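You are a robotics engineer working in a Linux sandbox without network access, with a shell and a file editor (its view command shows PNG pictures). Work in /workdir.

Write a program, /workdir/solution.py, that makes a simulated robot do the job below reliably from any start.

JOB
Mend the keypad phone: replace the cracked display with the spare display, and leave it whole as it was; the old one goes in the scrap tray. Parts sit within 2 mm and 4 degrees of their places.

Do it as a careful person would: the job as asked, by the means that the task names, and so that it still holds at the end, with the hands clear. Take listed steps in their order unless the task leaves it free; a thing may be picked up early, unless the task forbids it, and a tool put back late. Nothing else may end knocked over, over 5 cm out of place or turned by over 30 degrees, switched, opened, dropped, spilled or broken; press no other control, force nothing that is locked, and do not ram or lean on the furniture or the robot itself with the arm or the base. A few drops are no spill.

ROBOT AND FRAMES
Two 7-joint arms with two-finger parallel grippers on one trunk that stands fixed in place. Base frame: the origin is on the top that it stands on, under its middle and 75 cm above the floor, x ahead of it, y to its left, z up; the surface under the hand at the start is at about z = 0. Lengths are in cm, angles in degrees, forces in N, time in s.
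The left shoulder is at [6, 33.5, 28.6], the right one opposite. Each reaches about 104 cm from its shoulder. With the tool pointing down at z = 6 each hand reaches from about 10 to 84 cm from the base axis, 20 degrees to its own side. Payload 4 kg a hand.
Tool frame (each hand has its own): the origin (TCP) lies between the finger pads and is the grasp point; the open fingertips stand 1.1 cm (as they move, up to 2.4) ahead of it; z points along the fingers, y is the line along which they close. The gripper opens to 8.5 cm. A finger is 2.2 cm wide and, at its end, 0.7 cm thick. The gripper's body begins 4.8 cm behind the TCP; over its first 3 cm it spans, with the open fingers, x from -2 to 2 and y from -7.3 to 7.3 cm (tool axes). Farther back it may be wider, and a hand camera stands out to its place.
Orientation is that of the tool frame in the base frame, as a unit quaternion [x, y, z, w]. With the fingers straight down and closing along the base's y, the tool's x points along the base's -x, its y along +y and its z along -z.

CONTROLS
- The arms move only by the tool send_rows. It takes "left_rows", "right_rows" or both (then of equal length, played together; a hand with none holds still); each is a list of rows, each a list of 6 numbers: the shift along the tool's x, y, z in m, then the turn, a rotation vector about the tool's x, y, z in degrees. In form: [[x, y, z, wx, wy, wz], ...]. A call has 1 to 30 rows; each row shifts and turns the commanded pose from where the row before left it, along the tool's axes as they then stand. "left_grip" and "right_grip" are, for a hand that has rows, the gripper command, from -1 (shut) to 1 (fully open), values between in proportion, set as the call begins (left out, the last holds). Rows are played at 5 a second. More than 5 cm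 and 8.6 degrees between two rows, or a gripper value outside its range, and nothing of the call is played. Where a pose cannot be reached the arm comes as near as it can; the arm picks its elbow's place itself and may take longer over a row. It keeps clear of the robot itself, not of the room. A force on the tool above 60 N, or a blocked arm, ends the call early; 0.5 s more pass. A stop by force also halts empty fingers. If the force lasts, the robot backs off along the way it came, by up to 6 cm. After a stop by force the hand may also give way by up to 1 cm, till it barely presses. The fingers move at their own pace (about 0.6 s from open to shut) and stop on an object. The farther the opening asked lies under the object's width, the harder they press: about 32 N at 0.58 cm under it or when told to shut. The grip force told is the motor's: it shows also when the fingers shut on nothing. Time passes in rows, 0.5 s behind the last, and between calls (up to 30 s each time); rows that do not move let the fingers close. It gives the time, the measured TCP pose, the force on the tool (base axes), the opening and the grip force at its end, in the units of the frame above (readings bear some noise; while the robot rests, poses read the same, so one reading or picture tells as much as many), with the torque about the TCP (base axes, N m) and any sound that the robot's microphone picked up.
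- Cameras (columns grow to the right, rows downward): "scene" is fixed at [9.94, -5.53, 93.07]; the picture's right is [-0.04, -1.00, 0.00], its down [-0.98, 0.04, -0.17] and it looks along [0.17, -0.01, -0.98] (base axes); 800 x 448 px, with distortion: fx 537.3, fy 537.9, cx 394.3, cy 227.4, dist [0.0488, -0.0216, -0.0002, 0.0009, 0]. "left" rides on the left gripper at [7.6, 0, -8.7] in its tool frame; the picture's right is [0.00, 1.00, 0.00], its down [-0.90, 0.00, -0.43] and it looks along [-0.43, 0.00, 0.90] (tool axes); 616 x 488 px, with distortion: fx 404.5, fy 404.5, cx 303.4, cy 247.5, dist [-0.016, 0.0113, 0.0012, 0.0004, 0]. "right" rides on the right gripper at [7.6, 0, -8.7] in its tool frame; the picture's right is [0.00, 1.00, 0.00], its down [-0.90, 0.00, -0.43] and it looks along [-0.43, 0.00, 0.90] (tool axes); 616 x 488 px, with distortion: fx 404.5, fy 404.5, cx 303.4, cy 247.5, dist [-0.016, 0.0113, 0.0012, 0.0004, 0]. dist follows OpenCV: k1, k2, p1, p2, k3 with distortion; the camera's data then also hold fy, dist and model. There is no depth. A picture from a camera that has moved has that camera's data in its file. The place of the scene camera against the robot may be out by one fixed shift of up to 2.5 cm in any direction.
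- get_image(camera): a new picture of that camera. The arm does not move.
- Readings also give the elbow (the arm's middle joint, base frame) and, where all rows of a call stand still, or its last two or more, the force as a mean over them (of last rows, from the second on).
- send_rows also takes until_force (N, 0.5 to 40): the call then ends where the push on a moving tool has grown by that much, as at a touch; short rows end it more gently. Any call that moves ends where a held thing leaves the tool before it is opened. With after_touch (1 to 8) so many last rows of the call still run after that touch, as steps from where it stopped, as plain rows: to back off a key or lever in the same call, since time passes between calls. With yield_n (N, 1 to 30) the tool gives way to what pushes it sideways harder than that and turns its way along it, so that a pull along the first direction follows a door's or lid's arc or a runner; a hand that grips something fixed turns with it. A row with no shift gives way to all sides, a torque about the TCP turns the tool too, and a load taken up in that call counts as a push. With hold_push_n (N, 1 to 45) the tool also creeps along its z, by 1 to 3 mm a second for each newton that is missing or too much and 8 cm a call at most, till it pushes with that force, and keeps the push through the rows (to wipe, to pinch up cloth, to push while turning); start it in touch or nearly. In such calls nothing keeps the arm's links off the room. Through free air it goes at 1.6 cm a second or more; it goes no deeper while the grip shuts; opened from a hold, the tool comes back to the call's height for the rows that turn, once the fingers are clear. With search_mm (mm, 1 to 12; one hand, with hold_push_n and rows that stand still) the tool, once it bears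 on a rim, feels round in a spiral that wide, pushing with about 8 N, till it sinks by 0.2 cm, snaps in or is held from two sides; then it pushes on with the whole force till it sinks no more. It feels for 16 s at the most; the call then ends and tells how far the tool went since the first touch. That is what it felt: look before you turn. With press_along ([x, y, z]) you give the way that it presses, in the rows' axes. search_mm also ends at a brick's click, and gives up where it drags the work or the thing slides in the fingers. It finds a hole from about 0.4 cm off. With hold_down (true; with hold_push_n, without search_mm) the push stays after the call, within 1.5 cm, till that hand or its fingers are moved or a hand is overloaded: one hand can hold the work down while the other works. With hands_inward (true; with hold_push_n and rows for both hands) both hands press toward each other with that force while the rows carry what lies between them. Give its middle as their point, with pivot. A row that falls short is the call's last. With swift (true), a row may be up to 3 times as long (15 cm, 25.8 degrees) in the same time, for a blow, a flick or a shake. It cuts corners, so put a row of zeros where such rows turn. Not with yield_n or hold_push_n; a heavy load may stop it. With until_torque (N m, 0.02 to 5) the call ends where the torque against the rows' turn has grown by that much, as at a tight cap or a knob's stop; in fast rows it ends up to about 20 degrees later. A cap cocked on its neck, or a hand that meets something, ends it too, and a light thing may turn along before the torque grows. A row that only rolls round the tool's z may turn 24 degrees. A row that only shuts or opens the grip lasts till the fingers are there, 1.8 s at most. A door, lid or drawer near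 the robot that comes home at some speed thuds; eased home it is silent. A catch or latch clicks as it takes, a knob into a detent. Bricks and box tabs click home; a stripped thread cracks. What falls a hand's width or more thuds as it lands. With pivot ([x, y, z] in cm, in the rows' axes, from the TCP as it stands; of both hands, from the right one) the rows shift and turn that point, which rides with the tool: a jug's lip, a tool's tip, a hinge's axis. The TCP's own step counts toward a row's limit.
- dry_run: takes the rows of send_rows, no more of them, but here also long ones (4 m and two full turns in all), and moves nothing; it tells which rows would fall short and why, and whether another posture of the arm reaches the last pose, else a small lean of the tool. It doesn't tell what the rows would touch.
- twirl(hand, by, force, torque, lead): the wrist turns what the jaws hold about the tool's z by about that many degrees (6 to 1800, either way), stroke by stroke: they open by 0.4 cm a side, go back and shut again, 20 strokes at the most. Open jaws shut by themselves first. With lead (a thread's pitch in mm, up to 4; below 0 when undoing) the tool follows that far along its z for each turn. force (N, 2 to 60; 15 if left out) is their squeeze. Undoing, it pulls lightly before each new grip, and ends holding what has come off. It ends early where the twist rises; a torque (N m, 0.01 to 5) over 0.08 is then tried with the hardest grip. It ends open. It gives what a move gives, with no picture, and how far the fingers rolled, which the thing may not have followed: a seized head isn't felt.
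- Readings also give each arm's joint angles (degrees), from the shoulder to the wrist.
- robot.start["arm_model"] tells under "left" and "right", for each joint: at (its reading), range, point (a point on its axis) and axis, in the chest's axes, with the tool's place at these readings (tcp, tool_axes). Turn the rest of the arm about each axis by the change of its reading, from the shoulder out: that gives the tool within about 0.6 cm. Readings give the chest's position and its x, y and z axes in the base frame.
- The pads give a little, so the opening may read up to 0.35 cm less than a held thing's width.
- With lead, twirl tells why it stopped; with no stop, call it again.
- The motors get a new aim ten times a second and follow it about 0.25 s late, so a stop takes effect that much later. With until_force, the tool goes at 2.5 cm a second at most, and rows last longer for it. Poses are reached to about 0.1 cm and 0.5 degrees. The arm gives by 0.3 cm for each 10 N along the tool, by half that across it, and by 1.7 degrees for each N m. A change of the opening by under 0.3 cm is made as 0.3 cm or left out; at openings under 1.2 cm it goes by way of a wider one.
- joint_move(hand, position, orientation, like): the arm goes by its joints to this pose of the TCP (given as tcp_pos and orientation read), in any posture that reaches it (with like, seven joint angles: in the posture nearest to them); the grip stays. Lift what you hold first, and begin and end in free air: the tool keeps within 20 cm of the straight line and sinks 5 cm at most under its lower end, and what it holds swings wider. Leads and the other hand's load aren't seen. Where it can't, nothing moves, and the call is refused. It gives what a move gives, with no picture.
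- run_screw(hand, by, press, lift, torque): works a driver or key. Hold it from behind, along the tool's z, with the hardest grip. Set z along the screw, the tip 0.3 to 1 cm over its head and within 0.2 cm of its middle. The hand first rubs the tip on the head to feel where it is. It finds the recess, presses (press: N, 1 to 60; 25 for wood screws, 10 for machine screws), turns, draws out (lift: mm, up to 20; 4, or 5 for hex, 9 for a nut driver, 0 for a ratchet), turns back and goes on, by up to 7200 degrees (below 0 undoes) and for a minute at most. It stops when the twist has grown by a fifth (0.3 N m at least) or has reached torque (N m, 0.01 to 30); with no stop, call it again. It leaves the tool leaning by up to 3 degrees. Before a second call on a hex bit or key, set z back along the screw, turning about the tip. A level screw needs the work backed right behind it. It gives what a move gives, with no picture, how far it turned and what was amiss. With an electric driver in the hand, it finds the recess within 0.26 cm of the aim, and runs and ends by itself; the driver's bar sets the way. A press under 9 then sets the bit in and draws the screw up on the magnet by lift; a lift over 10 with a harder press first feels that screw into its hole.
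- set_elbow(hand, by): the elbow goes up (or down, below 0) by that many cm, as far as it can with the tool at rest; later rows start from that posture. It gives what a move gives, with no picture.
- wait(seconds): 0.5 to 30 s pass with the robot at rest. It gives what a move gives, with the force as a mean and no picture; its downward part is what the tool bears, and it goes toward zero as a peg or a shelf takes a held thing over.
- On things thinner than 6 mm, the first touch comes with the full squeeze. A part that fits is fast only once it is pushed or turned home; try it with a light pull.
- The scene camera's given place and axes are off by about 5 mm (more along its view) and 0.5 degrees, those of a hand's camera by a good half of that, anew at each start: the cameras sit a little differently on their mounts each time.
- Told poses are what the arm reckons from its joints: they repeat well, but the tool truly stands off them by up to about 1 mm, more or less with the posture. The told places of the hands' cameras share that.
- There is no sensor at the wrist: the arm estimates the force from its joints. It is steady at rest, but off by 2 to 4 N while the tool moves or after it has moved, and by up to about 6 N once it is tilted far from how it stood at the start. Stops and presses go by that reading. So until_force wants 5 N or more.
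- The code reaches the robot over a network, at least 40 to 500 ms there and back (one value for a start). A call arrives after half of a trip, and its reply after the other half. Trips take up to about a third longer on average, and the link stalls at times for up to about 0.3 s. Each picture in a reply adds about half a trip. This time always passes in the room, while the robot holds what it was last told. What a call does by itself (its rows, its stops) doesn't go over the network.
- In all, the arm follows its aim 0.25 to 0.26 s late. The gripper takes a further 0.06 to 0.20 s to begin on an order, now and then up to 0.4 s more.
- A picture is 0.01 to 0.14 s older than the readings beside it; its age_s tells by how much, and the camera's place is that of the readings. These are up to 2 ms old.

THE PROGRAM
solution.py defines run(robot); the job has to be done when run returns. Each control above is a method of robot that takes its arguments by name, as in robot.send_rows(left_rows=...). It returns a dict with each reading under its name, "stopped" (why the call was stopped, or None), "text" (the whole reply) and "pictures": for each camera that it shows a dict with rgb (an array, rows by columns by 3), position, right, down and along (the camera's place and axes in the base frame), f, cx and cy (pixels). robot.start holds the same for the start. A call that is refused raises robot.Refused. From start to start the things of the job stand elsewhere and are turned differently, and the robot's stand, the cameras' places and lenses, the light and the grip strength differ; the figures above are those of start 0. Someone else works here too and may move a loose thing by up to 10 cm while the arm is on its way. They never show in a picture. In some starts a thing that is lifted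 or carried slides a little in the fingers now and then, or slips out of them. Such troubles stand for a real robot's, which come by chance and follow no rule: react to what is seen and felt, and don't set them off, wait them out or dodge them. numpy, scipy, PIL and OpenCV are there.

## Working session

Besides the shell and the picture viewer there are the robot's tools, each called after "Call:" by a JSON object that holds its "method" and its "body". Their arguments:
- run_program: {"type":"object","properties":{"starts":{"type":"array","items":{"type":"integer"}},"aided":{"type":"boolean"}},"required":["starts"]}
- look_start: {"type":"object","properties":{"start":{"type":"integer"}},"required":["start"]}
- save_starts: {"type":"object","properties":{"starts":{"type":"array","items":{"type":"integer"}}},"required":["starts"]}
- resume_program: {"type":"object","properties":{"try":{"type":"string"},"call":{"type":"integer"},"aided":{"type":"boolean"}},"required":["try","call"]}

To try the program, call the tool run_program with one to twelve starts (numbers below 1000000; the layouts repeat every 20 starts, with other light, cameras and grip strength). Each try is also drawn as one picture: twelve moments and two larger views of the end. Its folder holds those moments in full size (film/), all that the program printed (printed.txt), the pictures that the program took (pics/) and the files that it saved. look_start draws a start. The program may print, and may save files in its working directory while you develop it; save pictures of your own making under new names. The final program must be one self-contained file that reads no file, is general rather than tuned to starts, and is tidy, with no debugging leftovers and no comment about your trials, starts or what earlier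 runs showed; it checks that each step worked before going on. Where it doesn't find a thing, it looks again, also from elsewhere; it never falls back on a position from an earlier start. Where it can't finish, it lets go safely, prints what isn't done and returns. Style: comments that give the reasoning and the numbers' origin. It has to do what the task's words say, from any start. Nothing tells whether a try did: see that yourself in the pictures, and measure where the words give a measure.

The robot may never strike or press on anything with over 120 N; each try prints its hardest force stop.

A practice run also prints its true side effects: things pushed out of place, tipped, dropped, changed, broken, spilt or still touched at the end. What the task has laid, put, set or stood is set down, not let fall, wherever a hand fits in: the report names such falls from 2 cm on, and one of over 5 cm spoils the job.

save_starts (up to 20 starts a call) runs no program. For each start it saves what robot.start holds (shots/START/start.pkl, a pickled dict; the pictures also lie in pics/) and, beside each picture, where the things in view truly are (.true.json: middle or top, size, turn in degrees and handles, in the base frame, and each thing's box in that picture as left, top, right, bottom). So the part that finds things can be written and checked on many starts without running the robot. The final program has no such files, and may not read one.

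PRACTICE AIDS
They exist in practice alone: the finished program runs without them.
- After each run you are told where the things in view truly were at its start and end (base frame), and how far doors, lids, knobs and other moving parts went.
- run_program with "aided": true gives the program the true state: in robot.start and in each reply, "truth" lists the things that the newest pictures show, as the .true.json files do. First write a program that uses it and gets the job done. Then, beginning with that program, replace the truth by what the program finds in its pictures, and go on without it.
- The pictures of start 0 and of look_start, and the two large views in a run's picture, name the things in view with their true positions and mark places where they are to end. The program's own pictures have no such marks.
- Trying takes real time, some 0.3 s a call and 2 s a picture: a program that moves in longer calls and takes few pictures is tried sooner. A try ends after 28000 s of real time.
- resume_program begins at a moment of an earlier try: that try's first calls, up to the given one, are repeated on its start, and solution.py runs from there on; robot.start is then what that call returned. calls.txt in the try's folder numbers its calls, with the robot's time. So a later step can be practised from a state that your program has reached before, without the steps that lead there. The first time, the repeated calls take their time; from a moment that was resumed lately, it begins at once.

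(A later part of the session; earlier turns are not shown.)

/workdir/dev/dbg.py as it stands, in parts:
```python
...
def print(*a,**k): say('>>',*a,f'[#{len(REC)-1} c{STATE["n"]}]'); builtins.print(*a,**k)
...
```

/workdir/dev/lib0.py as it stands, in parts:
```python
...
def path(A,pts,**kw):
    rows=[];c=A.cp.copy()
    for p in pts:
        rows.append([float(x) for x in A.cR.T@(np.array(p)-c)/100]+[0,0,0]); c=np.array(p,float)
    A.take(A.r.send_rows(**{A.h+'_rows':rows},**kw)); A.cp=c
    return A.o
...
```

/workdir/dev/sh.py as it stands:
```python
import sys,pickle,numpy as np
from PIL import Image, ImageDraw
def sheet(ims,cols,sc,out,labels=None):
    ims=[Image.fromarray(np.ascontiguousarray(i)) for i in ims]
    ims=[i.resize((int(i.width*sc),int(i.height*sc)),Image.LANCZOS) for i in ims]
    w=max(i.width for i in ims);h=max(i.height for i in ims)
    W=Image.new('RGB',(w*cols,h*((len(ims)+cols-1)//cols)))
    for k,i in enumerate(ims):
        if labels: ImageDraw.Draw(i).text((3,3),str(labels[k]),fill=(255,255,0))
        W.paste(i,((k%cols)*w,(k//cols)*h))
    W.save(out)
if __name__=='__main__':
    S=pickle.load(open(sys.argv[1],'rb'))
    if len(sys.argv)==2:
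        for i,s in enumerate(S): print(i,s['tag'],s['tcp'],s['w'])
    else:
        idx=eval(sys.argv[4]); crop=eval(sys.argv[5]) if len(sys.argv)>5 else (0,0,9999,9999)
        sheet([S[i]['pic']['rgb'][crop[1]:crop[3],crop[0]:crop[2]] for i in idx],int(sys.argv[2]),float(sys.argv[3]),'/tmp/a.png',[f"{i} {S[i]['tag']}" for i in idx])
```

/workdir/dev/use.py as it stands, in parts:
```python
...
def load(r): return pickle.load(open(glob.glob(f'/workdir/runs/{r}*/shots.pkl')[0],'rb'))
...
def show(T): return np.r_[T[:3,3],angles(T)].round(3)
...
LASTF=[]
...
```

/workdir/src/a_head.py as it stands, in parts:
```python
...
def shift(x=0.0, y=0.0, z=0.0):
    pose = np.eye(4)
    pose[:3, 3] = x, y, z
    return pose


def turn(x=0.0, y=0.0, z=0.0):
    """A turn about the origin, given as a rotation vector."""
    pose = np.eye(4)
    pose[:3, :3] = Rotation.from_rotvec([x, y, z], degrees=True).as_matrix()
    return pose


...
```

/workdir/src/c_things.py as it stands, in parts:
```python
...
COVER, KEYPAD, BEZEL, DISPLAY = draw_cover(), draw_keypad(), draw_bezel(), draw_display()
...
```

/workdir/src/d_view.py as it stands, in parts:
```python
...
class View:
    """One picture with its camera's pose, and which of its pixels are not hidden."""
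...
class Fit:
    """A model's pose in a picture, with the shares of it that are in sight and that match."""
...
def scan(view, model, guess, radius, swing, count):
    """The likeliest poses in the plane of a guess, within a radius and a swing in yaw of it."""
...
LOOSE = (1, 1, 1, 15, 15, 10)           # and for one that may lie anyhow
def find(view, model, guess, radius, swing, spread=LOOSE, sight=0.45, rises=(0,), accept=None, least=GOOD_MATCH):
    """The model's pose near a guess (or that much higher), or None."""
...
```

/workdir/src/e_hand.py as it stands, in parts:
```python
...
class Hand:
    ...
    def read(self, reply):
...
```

Call:
{"method": "run_program", "body": {"starts": [167,168,169,170,171,172,173,174,175,176,177,178], "aided": false}}

```text
start 167: the program ran to its end; ended at 285 s after 220 calls; force stops 0; side effects: none; picture: runs/041_start167/film.png
truly, at the start (base frame, cm): spare display middle [25.3, 6.3, 1.3], turned -92.0 degrees; keypad middle [26.2, -5.0, 2.3], turned -90.0 degrees; display bezel middle [31.3, -5.0, 2.2], turned -90.0 degrees; phone cover middle [28.8, -5.0, 2.2], turned -90.0 degrees; cracked display middle [31.5, -5.0, 2.2], turned -90.0 degrees; scrap top [21.5, -19.6, 0.4], turned -55.0 degrees; leaflet middle [56.7, -7.2, 13.3], turned -84.0 degrees; parts mat middle [30.9, 10.7, 0.6], turned -92.0 degrees; keypad phone middle [28.8, -5.0, 1.5], turned -90.0 degrees; scrap tray middle [21.5, -19.6, 1.1], turned -55.0 degrees
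truly, at the end (base frame, cm): spare display middle [31.5, -5.0, 2.2], turned -90.0 degrees; keypad middle [26.2, -5.0, 2.3], turned -90.0 degrees; display bezel middle [31.3, -5.0, 2.2], turned -90.0 degrees; phone cover middle [28.8, -5.0, 2.2], turned -90.0 degrees; cracked display middle [21.7, -19.4, 0.6], turned -127.0 degrees; scrap top [21.5, -19.6, 0.4], turned -55.0 degrees; parts mat middle [30.9, 10.7, 0.6], turned -92.0 degrees; keypad phone middle [28.8, -5.0, 1.5], turned -90.0 degrees; leaflet middle [56.7, -7.2, 13.3], turned -84.0 degrees; scrap tray middle [21.5, -19.6, 1.1], turned -55.0 degrees
put the cracked display in the scrap tray: the cracked display slipped out of the fingers
put the cracked display in the scrap tray: a finger landed on something beside the cracked display
The phone is whole again with the spare display, and the cracked one is in the scrap tray.

start 168: the program ran to its end; ended at 285 s after 191 calls; force stops 0; side effects: none; picture: runs/041_start168/film.png
truly, at the start (base frame, cm): spare display middle [11.8, 9.7, 1.3], turned -101.0 degrees; keypad middle [21.2, -5.0, 2.3], turned -90.0 degrees; display bezel middle [26.3, -5.0, 2.2], turned -90.0 degrees; phone cover middle [23.8, -5.0, 2.2], turned -90.0 degrees; cracked display middle [26.5, -5.0, 2.2], turned -90.0 degrees; scrap top [28.4, -26.2, 0.4], turned -70.0 degrees; leaflet middle [52.8, 0.1, 13.3], turned -90.0 degrees; scrap tray middle [28.4, -26.2, 1.1], turned -70.0 degrees; keypad phone middle [23.8, -5.0, 1.5], turned -90.0 degrees; parts mat middle [18.1, 13.1, 0.6], turned -101.0 degrees
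truly, at the end (base frame, cm): spare display middle [26.5, -5.0, 2.2], turned -90.0 degrees; keypad middle [21.2, -5.0, 2.3], turned -90.0 degrees; display bezel middle [26.2, -5.0, 2.2], turned -89.0 degrees; phone cover middle [23.8, -5.0, 2.2], turned -90.0 degrees; cracked display middle [28.6, -26.2, 0.6], turned -124.0 degrees; scrap top [28.4, -26.2, 0.4], turned -70.0 degrees; parts mat middle [18.1, 13.1, 0.6], turned -101.0 degrees; keypad phone middle [23.8, -5.0, 1.5], turned -90.0 degrees; leaflet middle [52.8, 0.1, 13.3], turned -90.0 degrees
The phone is whole again with the spare display, and the cracked one is in the scrap tray.

start 169: the program ran to its end; ended at 289 s after 195 calls; force stops 0; side effects: none; picture: runs/041_start169/film.png
truly, at the start (base frame, cm): spare display middle [19.7, 5.2, 1.3], turned -86.0 degrees; keypad middle [26.2, -5.0, 2.3], turned -90.0 degrees; display bezel middle [31.3, -5.0, 2.2], turned -90.0 degrees; phone cover middle [28.8, -5.0, 2.2], turned -90.0 degrees; cracked display middle [31.5, -5.0, 2.2], turned -90.0 degrees; scrap top [22.9, -24.6, 0.4], turned -97.0 degrees; leaflet middle [55.3, -13.6, 13.3], turned -93.0 degrees; keypad phone middle [28.8, -5.0, 1.5], turned -90.0 degrees; parts mat middle [24.9, 10.0, 0.6], turned -86.0 degrees; scrap tray middle [22.9, -24.6, 1.1], turned -97.0 degrees
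truly, at the end (base frame, cm): spare display middle [31.5, -5.0, 2.2], turned -90.0 degrees; keypad middle [26.3, -5.0, 2.3], turned -90.0 degrees; display bezel middle [31.3, -5.0, 2.2], turned -89.0 degrees; phone cover middle [28.8, -5.0, 2.2], turned -89.0 degrees; cracked display middle [23.0, -24.6, 0.6], turned -127.0 degrees; scrap top [22.9, -24.7, 0.4], turned -97.0 degrees; parts mat middle [24.9, 10.0, 0.6], turned -86.0 degrees; keypad phone middle [28.8, -5.0, 1.5], turned -90.0 degrees; leaflet middle [55.3, -13.6, 13.3], turned -93.0 degrees; scrap tray middle [22.9, -24.7, 1.1], turned -97.0 degrees
The phone is whole again with the spare display, and the cracked one is in the scrap tray.

start 170: the program ran to its end; ended at 306 s after 242 calls; force stops 0; side effects: none; picture: runs/041_start170/film.png
truly, at the start (base frame, cm): spare display middle [19.6, 14.8, 1.3], turned -121.0 degrees; keypad middle [26.2, -5.0, 2.3], turned -90.0 degrees; display bezel middle [31.3, -5.0, 2.2], turned -90.0 degrees; phone cover middle [28.8, -5.0, 2.2], turned -90.0 degrees; cracked display middle [31.5, -5.0, 2.2], turned -90.0 degrees; scrap top [34.1, -21.2, 0.4], turned -109.0 degrees; leaflet middle [57.2, -12.4, 13.3], turned -94.0 degrees; scrap tray middle [34.1, -21.2, 1.1], turned -109.0 degrees; parts mat middle [26.6, 15.8, 0.6], turned -121.0 degrees; keypad phone middle [28.8, -5.0, 1.5], turned -90.0 degrees
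truly, at the end (base frame, cm): spare display middle [31.5, -5.0, 2.2], turned -90.0 degrees; keypad middle [26.2, -5.0, 2.3], turned -90.0 degrees; display bezel middle [31.2, -5.0, 2.2], turned -90.0 degrees; phone cover middle [28.8, -5.0, 2.2], turned -90.0 degrees; cracked display middle [34.1, -21.0, 0.6], turned -121.0 degrees; scrap top [34.1, -21.1, 0.4], turned -109.0 degrees; parts mat middle [26.6, 15.8, 0.6], turned -121.0 degrees; keypad phone middle [28.8, -5.0, 1.5], turned -90.0 degrees; leaflet middle [57.2, -12.4, 13.3], turned -94.0 degrees; scrap tray middle [34.1, -21.1, 1.1], turned -109.0 degrees
take off the cover: the cover slipped out of the fingers
put the cracked display in the scrap tray: the cracked display slipped out of the fingers
fit the keypad: the keypad slipped out of the fingers
The phone is whole again with the spare display, and the cracked one is in the scrap tray.

start 171: the program ran to its end; ended at 247 s after 201 calls; force stops 0; side effects: none; picture: runs/041_start171/film.png
truly, at the start (base frame, cm): spare display middle [17.6, 5.0, 1.3], turned -103.0 degrees; keypad middle [21.2, -10.0, 2.3], turned -90.0 degrees; display bezel middle [26.3, -10.0, 2.2], turned -90.0 degrees; phone cover middle [23.8, -10.0, 2.2], turned -90.0 degrees; cracked display middle [26.5, -10.0, 2.2], turned -90.0 degrees; scrap top [27.2, -23.9, 0.4], turned -115.0 degrees; leaflet middle [51.9, -1.1, 13.3], turned -91.0 degrees; keypad phone middle [23.8, -10.0, 1.5], turned -90.0 degrees; parts mat middle [23.9, 8.2, 0.6], turned -103.0 degrees; scrap tray middle [27.2, -23.9, 1.1], turned -115.0 degrees
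truly, at the end (base frame, cm): spare display middle [26.5, -10.0, 2.2], turned -90.0 degrees; keypad middle [21.3, -10.0, 2.3], turned -90.0 degrees; display bezel middle [26.3, -10.0, 2.2], turned -90.0 degrees; phone cover middle [23.8, -10.0, 2.2], turned -90.0 degrees; cracked display middle [27.4, -24.0, 0.6], turned -125.0 degrees; scrap top [27.2, -23.9, 0.4], turned -115.0 degrees; parts mat middle [23.9, 8.2, 0.6], turned -103.0 degrees; leaflet middle [51.9, -1.1, 13.3], turned -91.0 degrees; keypad phone middle [23.8, -10.0, 1.5], turned -90.0 degrees; shield can middle [39.5, 42.2, 1.2], turned -90.0 degrees; scrap tray middle [27.2, -23.9, 1.1], turned -115.0 degrees
The phone is whole again with the spare display, and the cracked one is in the scrap tray.

start 172: the program ran to its end; ended at 235 s after 181 calls; force stops 0; side effects: none; picture: runs/041_start172/film.png
truly, at the start (base frame, cm): spare display middle [24.3, 8.2, 1.3], turned -78.0 degrees; keypad middle [26.2, -5.0, 2.3], turned -90.0 degrees; display bezel middle [31.3, -5.0, 2.2], turned -90.0 degrees; phone cover middle [28.8, -5.0, 2.2], turned -90.0 degrees; cracked display middle [31.5, -5.0, 2.2], turned -90.0 degrees; scrap top [24.2, -19.3, 0.4], turned -115.0 degrees; leaflet middle [56.2, -7.3, 13.3], turned -87.0 degrees; scrap tray middle [24.2, -19.3, 1.1], turned -115.0 degrees; parts mat middle [28.7, 13.8, 0.6], turned -78.0 degrees
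truly, at the end (base frame, cm): spare display middle [31.6, -5.0, 2.2], turned -90.0 degrees; keypad middle [26.3, -5.0, 2.3], turned -90.0 degrees; display bezel middle [31.3, -5.0, 2.2], turned -90.0 degrees; phone cover middle [28.8, -5.0, 2.2], turned -90.0 degrees; cracked display middle [24.3, -19.4, 0.6], turned -125.0 degrees; scrap top [24.2, -19.3, 0.4], turned -115.0 degrees; parts mat middle [28.7, 13.8, 0.6], turned -78.0 degrees; keypad phone middle [28.8, -5.0, 1.5], turned -90.0 degrees; leaflet middle [56.2, -7.3, 13.3], turned -87.0 degrees; scrap tray middle [24.2, -19.3, 1.1], turned -115.0 degrees
The phone is whole again with the spare display, and the cracked one is in the scrap tray.

start 173: the program ran to its end; ended at 412 s after 243 calls; force stops 0; side effects: none; picture: runs/041_start173/film.png
truly, at the start (base frame, cm): spare display middle [15.1, 6.7, 1.3], turned -70.0 degrees; keypad middle [21.2, -5.0, 2.3], turned -90.0 degrees; display bezel middle [26.3, -5.0, 2.2], turned -90.0 degrees; phone cover middle [23.8, -5.0, 2.2], turned -90.0 degrees; cracked display middle [26.5, -5.0, 2.2], turned -90.0 degrees; scrap top [13.5, -17.5, 0.4], turned -80.0 degrees; leaflet middle [52.7, -0.7, 13.3], turned -92.0 degrees
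truly, at the end (base frame, cm): spare display middle [26.5, -5.0, 2.2], turned -90.0 degrees; keypad middle [23.8, -14.1, 0.4], turned -90.0 degrees; display bezel middle [34.2, -17.0, 0.2], turned -89.0 degrees; phone cover middle [23.9, 7.5, 1.1], turned -71.0 degrees; keypad phone middle [23.8, -5.0, 1.5], turned -90.0 degrees; leaflet middle [52.7, -0.7, 13.3], turned -92.0 degrees; scrap tray middle [13.5, -17.6, 1.1], turned -80.0 degrees; aerial module middle [30.9, 51.4, 1.3], turned -90.0 degrees; side key module middle [30.9, 56.2, 1.3], turned -90.0 degrees; parts mat middle [18.7, 12.7, 0.6], turned -70.0 degrees; short cover plate middle [21.1, 51.2, 1.2], turned -90.0 degrees; parts mat middle [30.3, 53.0, 0.6], turned -90.0 degrees; card reader middle [39.5, 52.6, 1.2], turned -90.0 degrees; shield can middle [39.5, 47.2, 1.2], turned -90.0 degrees; teal housing middle [25.8, 73.0, 1.5], turned -90.0 degrees
take off the cover: the cover slipped out of the fingers
fit the bezel: the bezel is nowhere to be seen
fit the bezel: the hand ended 15.0 cm and 76 degrees short of its aim
fit the bezel: the hand ended 14.5 cm and 75 degrees short of its aim
fit the bezel: the hand ended 14.2 cm and 58 degrees short of its aim
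fit the bezel: the hand ended 13.8 cm and 57 degrees short of its aim
fit the bezel: the hand ended 13.5 cm and 56 degrees short of its aim
fit the bezel: the hand ended 14.0 cm and 58 degrees short of its aim
fit the bezel: the hand ended 13.6 cm and 56 degrees short of its aim
fit the bezel: the hand ended 13.2 cm and 55 degrees short of its aim
fit the bezel: the hand ended 14.1 cm and 58 degrees short of its aim
fit the bezel: the hand ended 13.7 cm and 57 degrees short of its aim
fit the bezel: the hand ended 13.4 cm and 55 degrees short of its aim
Not done: gave up trying to fit the bezel.
Not in the phone: bezel, keypad, cover
The cracked display is in the scrap tray.

start 174: the program ran to its end; ended at 295 s after 200 calls; force stops 0; side effects: none; picture: runs/041_start174/film.png
truly, at the start (base frame, cm): spare display middle [22.2, 7.4, 1.3], turned -97.0 degrees; keypad middle [26.2, -5.0, 2.3], turned -90.0 degrees; display bezel middle [31.3, -5.0, 2.2], turned -90.0 degrees; phone cover middle [28.8, -5.0, 2.2], turned -90.0 degrees; cracked display middle [31.5, -5.0, 2.2], turned -90.0 degrees; scrap top [21.9, -22.9, 0.4], turned -100.0 degrees; leaflet middle [56.2, -8.4, 13.3], turned -91.0 degrees; parts mat middle [28.2, 11.2, 0.6], turned -97.0 degrees; keypad phone middle [28.8, -5.0, 1.5], turned -90.0 degrees; scrap tray middle [21.9, -22.9, 1.1], turned -100.0 degrees
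truly, at the end (base frame, cm): spare display middle [31.5, -5.0, 2.2], turned -90.0 degrees; keypad middle [26.2, -5.0, 2.3], turned -90.0 degrees; display bezel middle [31.3, -5.0, 2.2], turned -90.0 degrees; phone cover middle [28.8, -5.0, 2.2], turned -90.0 degrees; cracked display middle [22.1, -22.9, 0.6], turned -127.0 degrees; scrap top [21.9, -22.9, 0.4], turned -100.0 degrees; parts mat middle [28.2, 11.2, 0.6], turned -97.0 degrees; keypad phone middle [28.8, -5.0, 1.5], turned -90.0 degrees; leaflet middle [56.2, -8.4, 13.3], turned -91.0 degrees; scrap tray middle [21.9, -22.9, 1.1], turned -100.0 degrees
The phone is whole again with the spare display, and the cracked one is in the scrap tray.

start 175: the program ran to its end; ended at 282 s after 218 calls; force stops 0; side effects: none; picture: runs/041_start175/film.png
truly, at the start (base frame, cm): spare display middle [25.1, 12.0, 1.3], turned -95.0 degrees; keypad middle [26.2, -5.0, 2.3], turned -90.0 degrees; display bezel middle [31.3, -5.0, 2.2], turned -90.0 degrees; phone cover middle [28.8, -5.0, 2.2], turned -90.0 degrees; cracked display middle [31.5, -5.0, 2.2], turned -90.0 degrees; scrap top [35.6, -27.4, 0.4], turned -114.0 degrees; scrap tray middle [35.6, -27.4, 1.1], turned -114.0 degrees; leaflet middle [57.2, -15.4, 13.3], turned -85.0 degrees; parts mat middle [31.0, 16.0, 0.6], turned -95.0 degrees; keypad phone middle [28.8, -5.0, 1.5], turned -90.0 degrees
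truly, at the end (base frame, cm): spare display middle [31.5, -5.0, 2.2], turned -90.0 degrees; keypad middle [26.3, -5.0, 2.3], turned -90.0 degrees; display bezel middle [31.3, -5.0, 2.2], turned -90.0 degrees; phone cover middle [28.8, -5.0, 2.2], turned -90.0 degrees; cracked display middle [35.7, -27.5, 0.6], turned -122.0 degrees; scrap top [35.6, -27.4, 0.4], turned -114.0 degrees; parts mat middle [31.0, 16.0, 0.6], turned -95.0 degrees; keypad phone middle [28.8, -5.0, 1.5], turned -90.0 degrees; leaflet middle [57.2, -15.4, 13.3], turned -85.0 degrees
fit the spare display: the spare display is not down on its seat
The phone is whole again with the spare display, and the cracked one is in the scrap tray.

start 176: the program ran to its end; ended at 236 s after 193 calls; force stops 0; side effects: none; picture: runs/041_start176/film.png
truly, at the start (base frame, cm): spare display middle [28.6, 11.5, 1.3], turned -90.0 degrees; keypad middle [26.2, -5.0, 2.3], turned -90.0 degrees; display bezel middle [31.3, -5.0, 2.2], turned -90.0 degrees; phone cover middle [28.8, -5.0, 2.2], turned -90.0 degrees; cracked display middle [31.5, -5.0, 2.2], turned -90.0 degrees; scrap top [33.6, -24.5, 0.4], turned -101.0 degrees; leaflet middle [59.6, -14.0, 13.3], turned -93.0 degrees; scrap tray middle [33.6, -24.5, 1.1], turned -101.0 degrees; parts mat middle [34.1, 15.9, 0.6], turned -90.0 degrees; keypad phone middle [28.8, -5.0, 1.5], turned -90.0 degrees
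truly, at the end (base frame, cm): spare display middle [31.5, -5.0, 2.2], turned -90.0 degrees; keypad middle [26.3, -5.0, 2.3], turned -90.0 degrees; display bezel middle [31.3, -5.0, 2.2], turned -90.0 degrees; phone cover middle [28.8, -5.0, 2.2], turned -90.0 degrees; cracked display middle [33.7, -24.6, 0.6], turned -122.0 degrees; scrap top [33.6, -24.6, 0.4], turned -101.0 degrees; parts mat middle [34.1, 15.9, 0.6], turned -90.0 degrees; keypad phone middle [28.8, -5.0, 1.5], turned -90.0 degrees; leaflet middle [59.6, -14.0, 13.3], turned -93.0 degrees; scrap tray middle [33.6, -24.6, 1.1], turned -101.0 degrees
The phone is whole again with the spare display, and the cracked one is in the scrap tray.

start 177: the program ran to its end; ended at 309 s after 183 calls; force stops 0; side effects: none; picture: runs/041_start177/film.png
truly, at the start (base frame, cm): spare display middle [27.2, 11.0, 1.3], turned -106.0 degrees; keypad middle [26.2, -5.0, 2.3], turned -90.0 degrees; display bezel middle [31.3, -5.0, 2.2], turned -90.0 degrees; phone cover middle [28.8, -5.0, 2.2], turned -90.0 degrees; cracked display middle [31.5, -5.0, 2.2], turned -90.0 degrees; scrap top [23.2, -27.5, 0.4], turned -69.0 degrees; leaflet middle [58.1, -10.1, 13.3], turned -87.0 degrees; parts mat middle [33.7, 13.9, 0.6], turned -106.0 degrees; keypad phone middle [28.8, -5.0, 1.5], turned -90.0 degrees; scrap tray middle [23.2, -27.5, 1.1], turned -69.0 degrees
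truly, at the end (base frame, cm): spare display middle [31.5, -5.0, 2.2], turned -90.0 degrees; keypad middle [26.3, -5.0, 2.3], turned -90.0 degrees; display bezel middle [31.3, -5.0, 2.2], turned -90.0 degrees; phone cover middle [28.8, -5.0, 2.2], turned -90.0 degrees; cracked display middle [23.2, -27.6, 0.6], turned -127.0 degrees; scrap top [23.2, -27.5, 0.4], turned -69.0 degrees; parts mat middle [33.7, 13.9, 0.6], turned -106.0 degrees; keypad phone middle [28.8, -5.0, 1.5], turned -90.0 degrees; leaflet middle [58.1, -10.1, 13.3], turned -87.0 degrees; scrap tray middle [23.2, -27.5, 1.1], turned -69.0 degrees
The phone is whole again with the spare display, and the cracked one is in the scrap tray.

start 178: the program ran to its end; ended at 255 s after 205 calls; force stops 0; side effects: none; picture: runs/041_start178/film.png
truly, at the start (base frame, cm): spare display middle [21.6, 10.6, 1.3], turned -81.0 degrees; keypad middle [26.2, -5.0, 2.3], turned -90.0 degrees; display bezel middle [31.3, -5.0, 2.2], turned -90.0 degrees; phone cover middle [28.8, -5.0, 2.2], turned -90.0 degrees; cracked display middle [31.5, -5.0, 2.2], turned -90.0 degrees; scrap top [21.8, -25.4, 0.4], turned -72.0 degrees; leaflet middle [57.6, 0.2, 13.3], turned -85.0 degrees; keypad phone middle [28.8, -5.0, 1.5], turned -90.0 degrees; parts mat middle [26.3, 15.9, 0.6], turned -81.0 degrees; scrap tray middle [21.8, -25.4, 1.1], turned -72.0 degrees
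truly, at the end (base frame, cm): spare display middle [31.5, -5.0, 2.2], turned -90.0 degrees; keypad middle [26.3, -5.0, 2.3], turned -90.0 degrees; display bezel middle [31.3, -5.0, 2.2], turned -90.0 degrees; phone cover middle [28.8, -5.0, 2.2], turned -90.0 degrees; cracked display middle [21.8, -25.5, 0.6], turned -128.0 degrees; scrap top [21.8, -25.5, 0.4], turned -72.0 degrees; parts mat middle [26.3, 15.9, 0.6], turned -81.0 degrees; keypad phone middle [28.8, -5.0, 1.5], turned -90.0 degrees; leaflet middle [57.6, 0.2, 13.3], turned -85.0 degrees
take off the cover: the cover slipped out of the fingers
fit the keypad: the fingers closed badly on the keypad
The phone is whole again with the spare display, and the cracked one is in the scrap tray.
```

View /workdir/runs/041_start173/film.png

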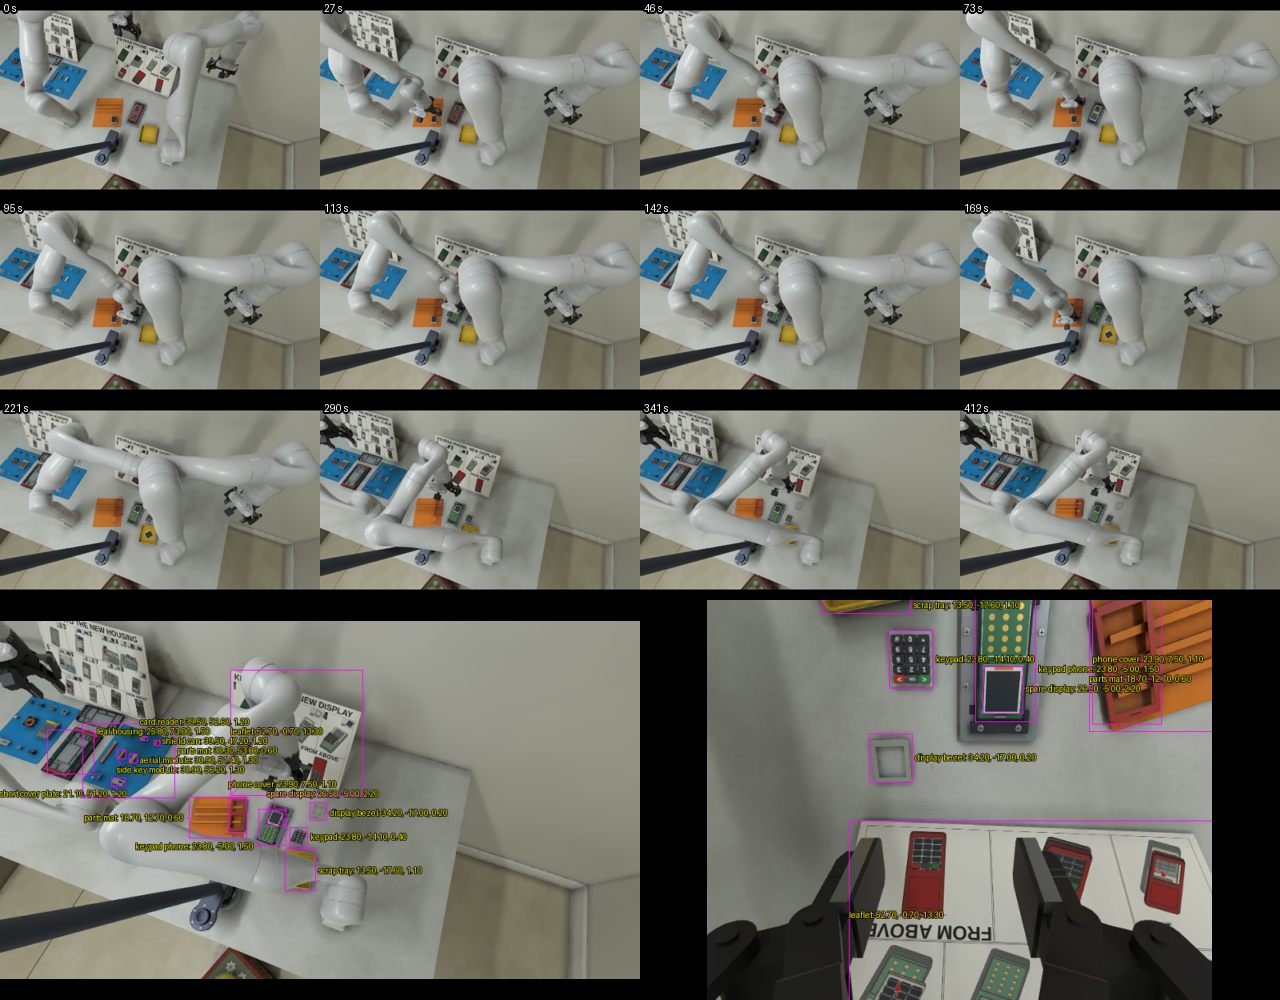

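```bash
cd /workdir; python3 - <<'E'
import glob,json,os
ps=sorted(glob.glob('runs/041_start173/pics/*.json'),key=lambda p:int(os.path.basename(p).split('_')[0]))
for p in ps[-32:]:
    d=json.load(open(p)); print(os.path.basename(p),d['position'],[round(x,2) for x in d['right']])
E
grep -n get_image runs/041_start173/calls.txt | tail -22 | tr '\n' ';'
```

```text
103_left.json [22.06, -14.07, 14.12] [-0.0, 1.0, 0.0]
111_left.json [22.31, -13.93, 15.07] [-0.0, 1.0, -0.01]
114_left.json [7.88, -17.51, 18.94] [-0.0, 1.0, -0.0]
117_left.json [7.88, -17.51, 18.95] [-0.0, 1.0, -0.0]
119_left.json [18.98, -4.9, 15.12] [-0.0, 1.0, -0.0]
126_left.json [18.93, -5.01, 14.32] [-0.0, 1.0, 0.0]
128_left.json [7.8, -12.5, 14.26] [0.65, 0.76, -0.0]
135_left.json [7.85, -17.64, 18.89] [0.0, 1.0, 0.0]
138_left.json [7.82, -17.53, 18.9] [0.0, 1.0, 0.0]
140_left.json [7.95, 4.19, 15.22] [-0.34, 0.94, 0.0]
147_left.json [7.95, 3.9, 14.25] [-0.34, 0.94, 0.01]
149_left.json [18.88, -5.49, 14.29] [-0.0, 1.0, 0.05]
151_left.json [18.82, -5.46, 13.44] [-0.0, 1.0, 0.05]
155_left.json [18.83, -5.44, 13.01] [-0.0, 1.0, 0.04]
159_left.json [18.93, -5.06, 15.04] [0.0, 1.0, 0.01]
161_left.json [22.35, -13.83, 15.06] [0.01, 1.0, -0.0]
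164_left.json [24.19, -13.89, 18.97] [0.0, 1.0, -0.0]
167_left.json [20.98, -13.92, 29.88] [0.0, 1.0, -0.0]
170_left.json [18.41, -0.14, 31.98] [-0.01, 1.0, 0.0]
172_left.json [18.01, 16.4, 32.03] [-0.01, 1.0, 0.0]
175_left.json [16.37, -20.08, 31.92] [-0.0, 1.0, 0.01]
177_left.json [28.45, 10.09, 31.99] [-0.0, 1.0, -0.0]
180_left.json [28.44, -15.94, 31.94] [-0.0, 1.0, -0.0]
182_left.json [6.49, 8.14, 31.96] [-0.0, 1.0, -0.0]
185_left.json [6.54, -11.84, 32.08] [-0.0, 1.0, 0.0]
187_left.json [24.48, 31.69, 32.02] [-0.0, 1.0, 0.0]
190_left.json [24.14, -13.88, 19.04] [-0.0, 1.0, 0.0]
199_right.json [19.38, -2.31, 33.2] [-0.0, 1.0, -0.0]
204_right.json [19.0, -0.05, 33.05] [-0.0, 1.0, -0.0]
218_left.json [19.04, -4.95, 15.09] [0.0, 1.0, 0.0]
241_left.json [18.85, -4.84, 14.98] [0.0, 1.0, 0.0]
264_left.json [19.07, -4.93, 15.06] [-0.0, 1.0, 0.0]
122:122 171.8 s get_image;124:124 174.2 s get_image;126:126 176.2 s get_image;129:129 180.3 s get_image;133:133 183.9 s get_image;135:135 186.2 s get_image;138:138 189.7 s get_image;140:140 197.2 s get_image;142:142 206.3 s get_image;144:144 213.4 s get_image;146:146 221.1 s get_image;148:148 229.3 s get_image;150:150 236.8 s get_image;152:152 244.9 s get_image;154:154 254.1 s get_image;156:156 265.0 s get_image;158:158 275.2 s get_image;166:166 293.4 s get_image;171:171 298.0 s get_image;184:184 317.0 s get_image;205:205 351.1 s get_image;226:226 386.3 s get_image;
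```

```bash
cd /workdir; python3 - <<'E'
import cv2,numpy as np
ims=[]
for n in ('111','161','164','167','180','190'):
    im=cv2.imread(f'runs/041_start173/pics/{n}_left.png'); cv2.putText(im,n,(5,25),0,.8,(0,0,255),2); ims.append(im)
cv2.imwrite('/tmp/a.png',np.vstack([np.hstack(ims[:3]),np.hstack(ims[3:])]))
E
```

```text
(no output)
```

View /tmp/a.png

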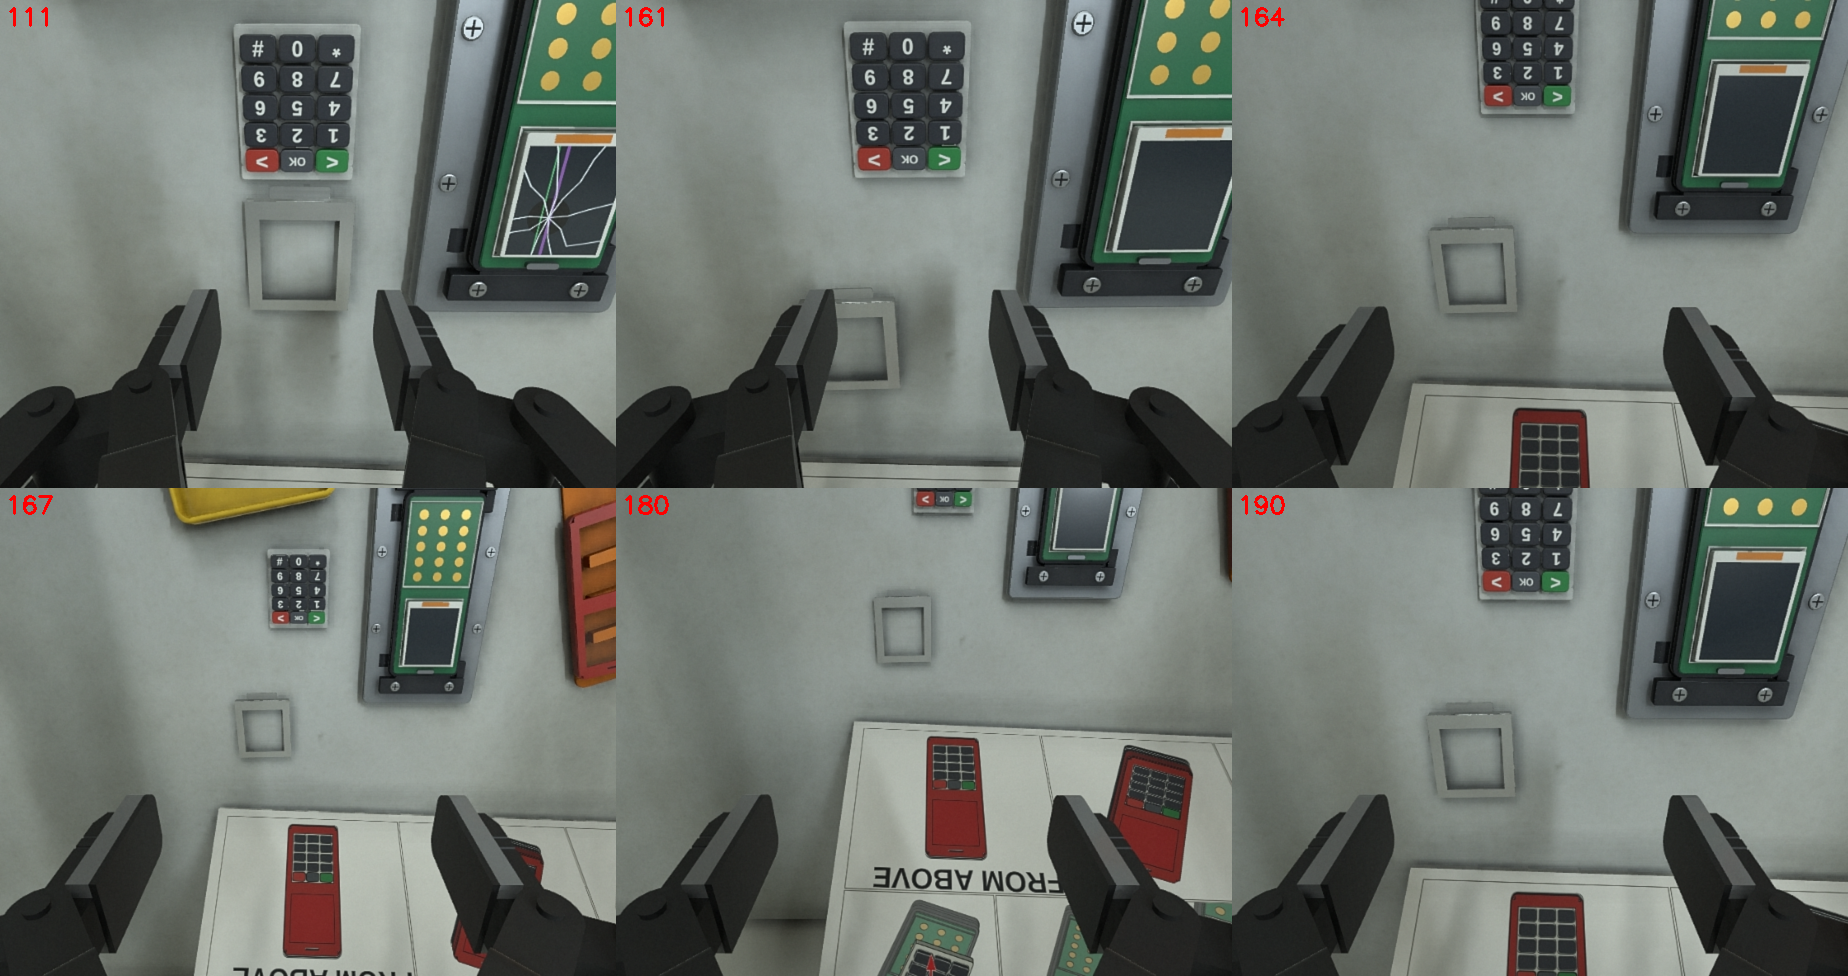

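```bash
cd /workdir; cat > /tmp/t1.py <<'E'
exec(open('/workdir/dev/use.py').read())
import json,time
def vw(p):
    d=json.load(open(p[:-4]+'.json')); d['rgb']=cv2.imread(p)[:,:,::-1].copy(); return View(d)
tops=BEZEL.height+np.array([.15,1.05,2.1])
for n,pt,r in (('164',(29.9,-13.9),11),('167',(29.9,-13.9),18),('175',(26,-20),20),('180',(38,-16),20),('190',(29.9,-13.9),11)):
    v=vw(f'runs/041_start173/pics/{n}_left.png'); t=time.time()
    p=find(v,BEZEL,shift(*pt,0),r,180,rises=tops)
    print(n,round(time.time()-t,1),[(show(f.pose).round(1).tolist(),round(f.match,2)) for f in LASTF[:3]])
    for rise in tops[:1]:
        print('   seeds',[show(s).round(1)[[0,1,5]].tolist() for s in scan(v,BEZEL,shift(*pt,rise),r,180,6)])
    for yaw in (0,90,180,-90):
        g=scan(v,BEZEL,shift(34.2,-17,.44)@turn(z=yaw),1.5,8,1)[0]
        f=Fit(v,BEZEL,g,LOOSE); f2=Fit(v,BEZEL,g,LOOSE,(3,2,2)); print('   true',yaw,show(f.pose).round(1),round(f.match,2),round(f2.match,2))
E
python3 /tmp/t1.py
```

```text
164 4.0 [([26.9, -5.2, 2.7, -3.3, -7.1, -91.5], np.float64(0.6)), ([26.4, -5.2, 2.8, -2.5, -4.0, -90.7], np.float64(0.59)), ([26.2, -5.9, 4.0, -2.0, -0.3, -0.5], np.float64(0.57))]
   seeds [[26.8, -4.6, 0.0], [24.8, -14.1, -89.8], [23.9, -14.5, 89.8], [25.8, -4.6, -179.7], [34.3, -17.1, 0.0], [27.5, -4.0, -93.3]]
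   true 0 [ 34.6 -17.2   0.1  -0.    0.    1.3] 0.97 0.97
   true 90 [ 34.9 -17.6   0.3   1.1   2.5  90.8] 0.72 0.71
   true 180 [  34.6  -17.2    0.2    9.7    3.6 -177.2] 0.72 0.57
   true -90 [ 34.9 -16.8   0.2  -2.7   0.8 -89.4] 0.73 0.73
167 4.8 [([26.1, -5.6, 4.2, 9.4, 21.0, 4.2], np.float64(0.64)), ([26.2, -5.5, 4.0, 11.2, 8.1, 2.5], np.float64(0.6)), ([21.3, -5.1, 1.0, 9.7, 19.6, 2.4], np.float64(0.55))]
   seeds [[26.8, -4.9, 0.0], [21.3, -5.3, 0.0], [20.4, -4.8, -91.2], [24.6, -14.1, -91.2], [22.5, -4.8, -87.1], [23.5, -13.8, 178.3]]
   true 0 [ 34.5 -17.3   0.1   0.3   0.6   1.3] 0.98 0.98
   true 90 [ 34.2 -17.6   0.3  -3.5  -2.7  91.4] 0.56 0.58
   true 180 [  34.6  -17.2    0.2   11.4    4.6 -177.1] 0.64 0.61
   true -90 [ 34.3 -17.4   0.    7.   -0.6 -87. ] 0.54 0.57
175 3.9 [([26.3, -5.7, 2.6, -11.4, -5.8, -4.1], np.float64(0.75)), ([27.6, -3.6, -1.8, -3.1, 3.2, -179.2], np.float64(0.72)), ([27.5, -3.6, -1.8, -3.4, 3.0, -179.2], np.float64(0.72))]
   seeds [[26.9, -4.7, -179.7], [21.5, -5.1, 0.0], [26.0, -4.8, -179.7], [45.3, -12.3, -92.1], [20.5, -4.7, -92.1], [23.6, -14.8, 179.7]]
   true 0 [ 34.6 -17.3   0.   -0.4  -0.3   1.2] 0.83 0.83
   true 90 [ 34.1 -17.7   0.3  -3.1  -1.6  90.6] 0.58 0.58
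   true 180 [  34.6  -17.3    0.1    9.8   -2.3 -179. ] 0.71 0.71
   true -90 [ 34.4 -17.3  -0.2  -4.7 -14.5 -92.8] 0.63 0.58
180 3.6 [([29.1, -5.3, 1.5, 6.7, 0.6, -0.3], np.float64(0.66)), ([29.1, -5.3, 1.4, 29.9, -7.6, -1.1], np.float64(0.64)), ([29.2, -5.4, 1.8, 5.9, -13.3, -5.0], np.float64(0.62))]
   seeds [[45.1, -12.5, -87.5], [45.1, -13.6, 87.5], [26.9, -4.7, -87.5], [29.2, -4.8, 0.0], [44.9, -11.3, -82.9], [44.1, -12.4, -92.1]]
   true 0 [ 34.6 -17.2  -0.1   0.3  -0.6   1.3] 0.98 0.98
   true 90 [ 34.4 -17.6   0.2   1.1   2.9  91. ] 0.62 0.61
   true 180 [  34.8  -17.3    0.1    3.2   -6.2 -179.5] 0.71 0.75
   true -90 [ 34.4 -17.3  -0.4  19.3   7.2 -85.6] 0.62 0.58
190 2.9 [([26.5, -5.1, 2.2, 37.2, 1.3, -0.1], np.float64(0.59)), ([26.5, -4.9, 1.9, 23.1, 5.0, 0.9], np.float64(0.57)), ([26.5, -5.3, 2.8, 8.0, -0.1, -0.3], np.float64(0.55))]
   seeds [[26.8, -4.6, 0.0], [24.8, -14.1, -89.8], [23.9, -14.0, -89.8], [34.2, -17.1, 0.0], [25.8, -4.6, -179.7], [27.6, -4.1, -93.3]]
   true 0 [ 34.6 -17.2   0.    0.   -0.1   1.3] 0.97 0.98
   true 90 [ 34.9 -17.5   0.2   1.2   2.4  90.9] 0.74 0.75
   true 180 [  34.6  -17.2    0.2    9.5    3.8 -177.2] 0.62 0.62
   true -90 [ 34.9 -16.7   0.2  -2.6   1.  -89.3] 0.73 0.73
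```

```bash
cd /workdir; python3 - <<'E'
import pickle,glob,numpy as np
for p in sorted(glob.glob('shots/*/start.pkl'),key=lambda p:int(p.split('/')[1])):
    s=pickle.load(open(p,'rb')); n=p.split('/')[1]
    print(n,'L',np.round(s['left_joint angles']).astype(int).tolist(),np.round(s['left_elbow']).astype(int).tolist(),'R',np.round(s['right_joint angles']).astype(int).tolist(),np.round(s['right_elbow']).astype(int).tolist(),np.round(s['right_tcp_pos']).astype(int).tolist())
m=s['arm_model']
for side in ('left','right'):
    print(side,m[side] if not isinstance(m[side],dict) else {k:v for k,v in m[side].items()})
E
grep -l "CHANGE HANDS" runs/*/log.txt
```

```text
0 L [2, 24, -42, 83, 16, 79, 136] [23, 33, 67] R [-50, 43, -92, 99, 43, 84, 132] [23, -55, 60] [44, -32, 26]
1 L [24, 11, -17, 88, 3, 82, 139] [13, 30, 70] R [-47, 35, -87, 89, 35, 89, 141] [21, -51, 64] [45, -31, 33]
2 L [19, 23, -20, 76, 8, 83, 141] [21, 28, 68] R [29, 32, 59, 85, -27, 79, -148] [26, -23, 64] [53, -39, 27]
3 L [15, 34, -26, 56, 14, 92, 144] [29, 28, 64] R [35, 28, 64, 83, -25, 84, -152] [23, -22, 66] [51, -36, 31]
4 L [9, 24, -33, 81, 13, 79, 138] [22, 31, 67] R [-48, 37, -89, 91, 37, 88, 138] [22, -52, 63] [45, -31, 31]
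5 L [38, 22, 8, 71, -3, 88, 150] [19, 24, 68] R [122, -40, 83, 100, 39, 87, 137] [21, -55, 61] [43, -33, 29]
6 L [21, 11, -20, 88, 4, 82, 138] [13, 31, 70] R [-36, 32, -72, 89, 31, 82, 142] [23, -47, 65] [47, -27, 29]
7 L [0, 25, -40, 92, 17, 69, 136] [23, 34, 67] R [-37, 31, -69, 82, 29, 86, 150] [22, -47, 65] [49, -30, 32]
8 L [16, 23, -24, 80, 10, 79, 140] [22, 29, 67] R [35, 32, 61, 89, -29, 75, -150] [25, -21, 64] [52, -35, 25]
9 L [16, 34, -24, 54, 13, 94, 145] [28, 27, 64] R [-49, 40, -91, 95, 40, 86, 135] [23, -54, 61] [44, -31, 29]
10 L [1, 22, -37, 88, 13, 74, 140] [21, 33, 68] R [-32, 36, -75, 87, 35, 84, 136] [26, -47, 63] [48, -25, 29]
11 L [29, 39, -9, 47, 5, 94, 144] [29, 21, 61] R [31, 14, 64, 102, -13, 72, -144] [15, -28, 69] [40, -45, 29]
12 L [12, 24, -27, 88, 11, 71, 140] [23, 30, 67] R [-44, 31, -82, 84, 30, 91, 144] [20, -48, 65] [46, -30, 35]
13 L [17, 36, -25, 61, 14, 85, 142] [30, 27, 63] R [-48, 38, -87, 95, 38, 84, 137] [22, -52, 62] [45, -31, 28]
14 L [8, 22, -32, 80, 12, 81, 140] [21, 31, 68] R [-48, 38, -89, 92, 38, 88, 137] [22, -52, 62] [45, -31, 31]
15 L [10, 24, -30, 87, 12, 72, 138] [23, 31, 67] R [118, -32, 72, 102, 30, 89, 130] [17, -52, 65] [37, -27, 34]
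16 L [26, 14, -17, 86, 4, 81, 136] [15, 29, 70] R [-42, 38, -85, 91, 38, 86, 136] [24, -51, 62] [46, -29, 29]
17 L [11, 35, -32, 62, 18, 87, 141] [30, 29, 63] R [-41, 38, -84, 90, 38, 86, 136] [24, -50, 62] [47, -28, 29]
18 L [13, 35, -28, 65, 16, 84, 142] [29, 28, 63] R [114, -30, 71, 103, 28, 88, 134] [15, -51, 65] [36, -28, 34]
19 L [14, 36, -29, 61, 16, 87, 141] [30, 28, 63] R [12, 24, 53, 76, -20, 89, -141] [24, -30, 67] [49, -49, 35]
left {'at': [14.3, 35.89, -28.56, 60.88, 16.39, 86.86, 141.05], 'range': [[-175.0, 175.0], [-126.0, 126.0], [-175.0, 175.0], [2.0, 145.0], [-175.0, 175.0], [-117.0, 117.0], [-175.0, 175.0]], 'point': [[6.0, 33.0, -12.83], [6.13, 33.52, 0.0], [18.24, 31.09, 17.05], [29.82, 27.56, 34.27], [45.6, 13.98, 33.29], [53.81, 7.3, 32.7], [53.81, 7.32, 15.95]], 'axis': [[0.0, 0.0, -1.0], [0.2471, 0.969, 0.0], [0.5681, -0.1448, 0.8101], [0.5923, 0.7555, -0.2802], [0.7756, -0.6287, -0.0557], [0.6298, 0.7768, 0.0016], [0.0004, 0.0018, -1.0]], 'slides': [False, False, False, False, False, False, False], 'tcp': [53.81, 7.34, 1.75], 'tool_axes': [[-1.0, 0.0015, -0.0004], [0.0015, 1.0, 0.0018], [0.0004, 0.0018, -1.0]]}
right {'at': [12.04, 24.34, 53.1, 75.99, -19.45, 88.81, -141.23], 'range': [[-175.0, 175.0], [-126.0, 126.0], [-175.0, 175.0], [2.0, 145.0], [-175.0, 175.0], [-117.0, 117.0], [-175.0, 175.0]], 'point': [[6.0, -33.0, -12.83], [6.11, -33.53, 0.0], [14.73, -32.34, 19.17], [23.58, -30.06, 38.13], [40.18, -42.66, 37.51], [48.44, -49.29, 37.3], [48.5, -49.24, 20.56]], 'axis': [[0.0, 0.0, 1.0], [-0.2086, 0.978, 0.0], [-0.4031, -0.086, -0.9111], [0.5873, 0.7393, -0.3296], [-0.7786, 0.6272, 0.0196], [0.6274, 0.7787, 0.0036], [-0.0031, -0.0021, 1.0]], 'slides': [False, False, False, False, False, False, False], 'tcp': [48.55, -49.21, 6.35], 'tool_axes':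 [[-1.0, 0.0015, -0.0031], [0.0015, 1.0, 0.0021], [0.0031, 0.0021, -1.0]]}
runs/023_start10/log.txt
runs/025_start10/log.txt
runs/026_start10/log.txt
runs/027_start10/log.txt
runs/028_start10/log.txt
runs/029_start50/log.txt
runs/031_start90/log.txt
runs/032_start110/log.txt
runs/038_start150/log.txt
```

Call:
{"method": "save_starts", "body": {"starts": [173,133,153,30,50,70,90,110,130,150,170,190,210,230,250,270,290,310,330,350]}}

```text
shots/173: start.pkl, pics/000_scene.true.json, pics/000_right.true.json, pics/000_left.true.json
shots/133: start.pkl, pics/000_scene.true.json, pics/000_right.true.json, pics/000_left.true.json
shots/153: start.pkl, pics/000_scene.true.json, pics/000_right.true.json, pics/000_left.true.json
shots/30: start.pkl, pics/000_scene.true.json, pics/000_right.true.json, pics/000_left.true.json
shots/50: start.pkl, pics/000_scene.true.json, pics/000_right.true.json, pics/000_left.true.json
shots/70: start.pkl, pics/000_scene.true.json, pics/000_right.true.json, pics/000_left.true.json
shots/90: start.pkl, pics/000_scene.true.json, pics/000_right.true.json, pics/000_left.true.json
shots/110: start.pkl, pics/000_scene.true.json, pics/000_right.true.json, pics/000_left.true.json
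shots/130: start.pkl, pics/000_scene.true.json, pics/000_right.true.json, pics/000_left.true.json
shots/150: start.pkl, pics/000_scene.true.json, pics/000_right.true.json, pics/000_left.true.json
shots/170: start.pkl, pics/000_scene.true.json, pics/000_right.true.json, pics/000_left.true.json
shots/190: start.pkl, pics/000_scene.true.json, pics/000_right.true.json, pics/000_left.true.json
shots/210: start.pkl, pics/000_scene.true.json, pics/000_right.true.json, pics/000_left.true.json
shots/230: start.pkl, pics/000_scene.true.json, pics/000_right.true.json, pics/000_left.true.json
shots/250: start.pkl, pics/000_scene.true.json, pics/000_right.true.json, pics/000_left.true.json
shots/270: start.pkl, pics/000_scene.true.json, pics/000_right.true.json, pics/000_left.true.json
shots/290: start.pkl, pics/000_scene.true.json, pics/000_right.true.json, pics/000_left.true.json
shots/310: start.pkl, pics/000_scene.true.json, pics/000_right.true.json, pics/000_left.true.json
shots/330: start.pkl, pics/000_scene.true.json, pics/000_right.true.json, pics/000_left.true.json
shots/350: start.pkl, pics/000_scene.true.json, pics/000_right.true.json, pics/000_left.true.json
```

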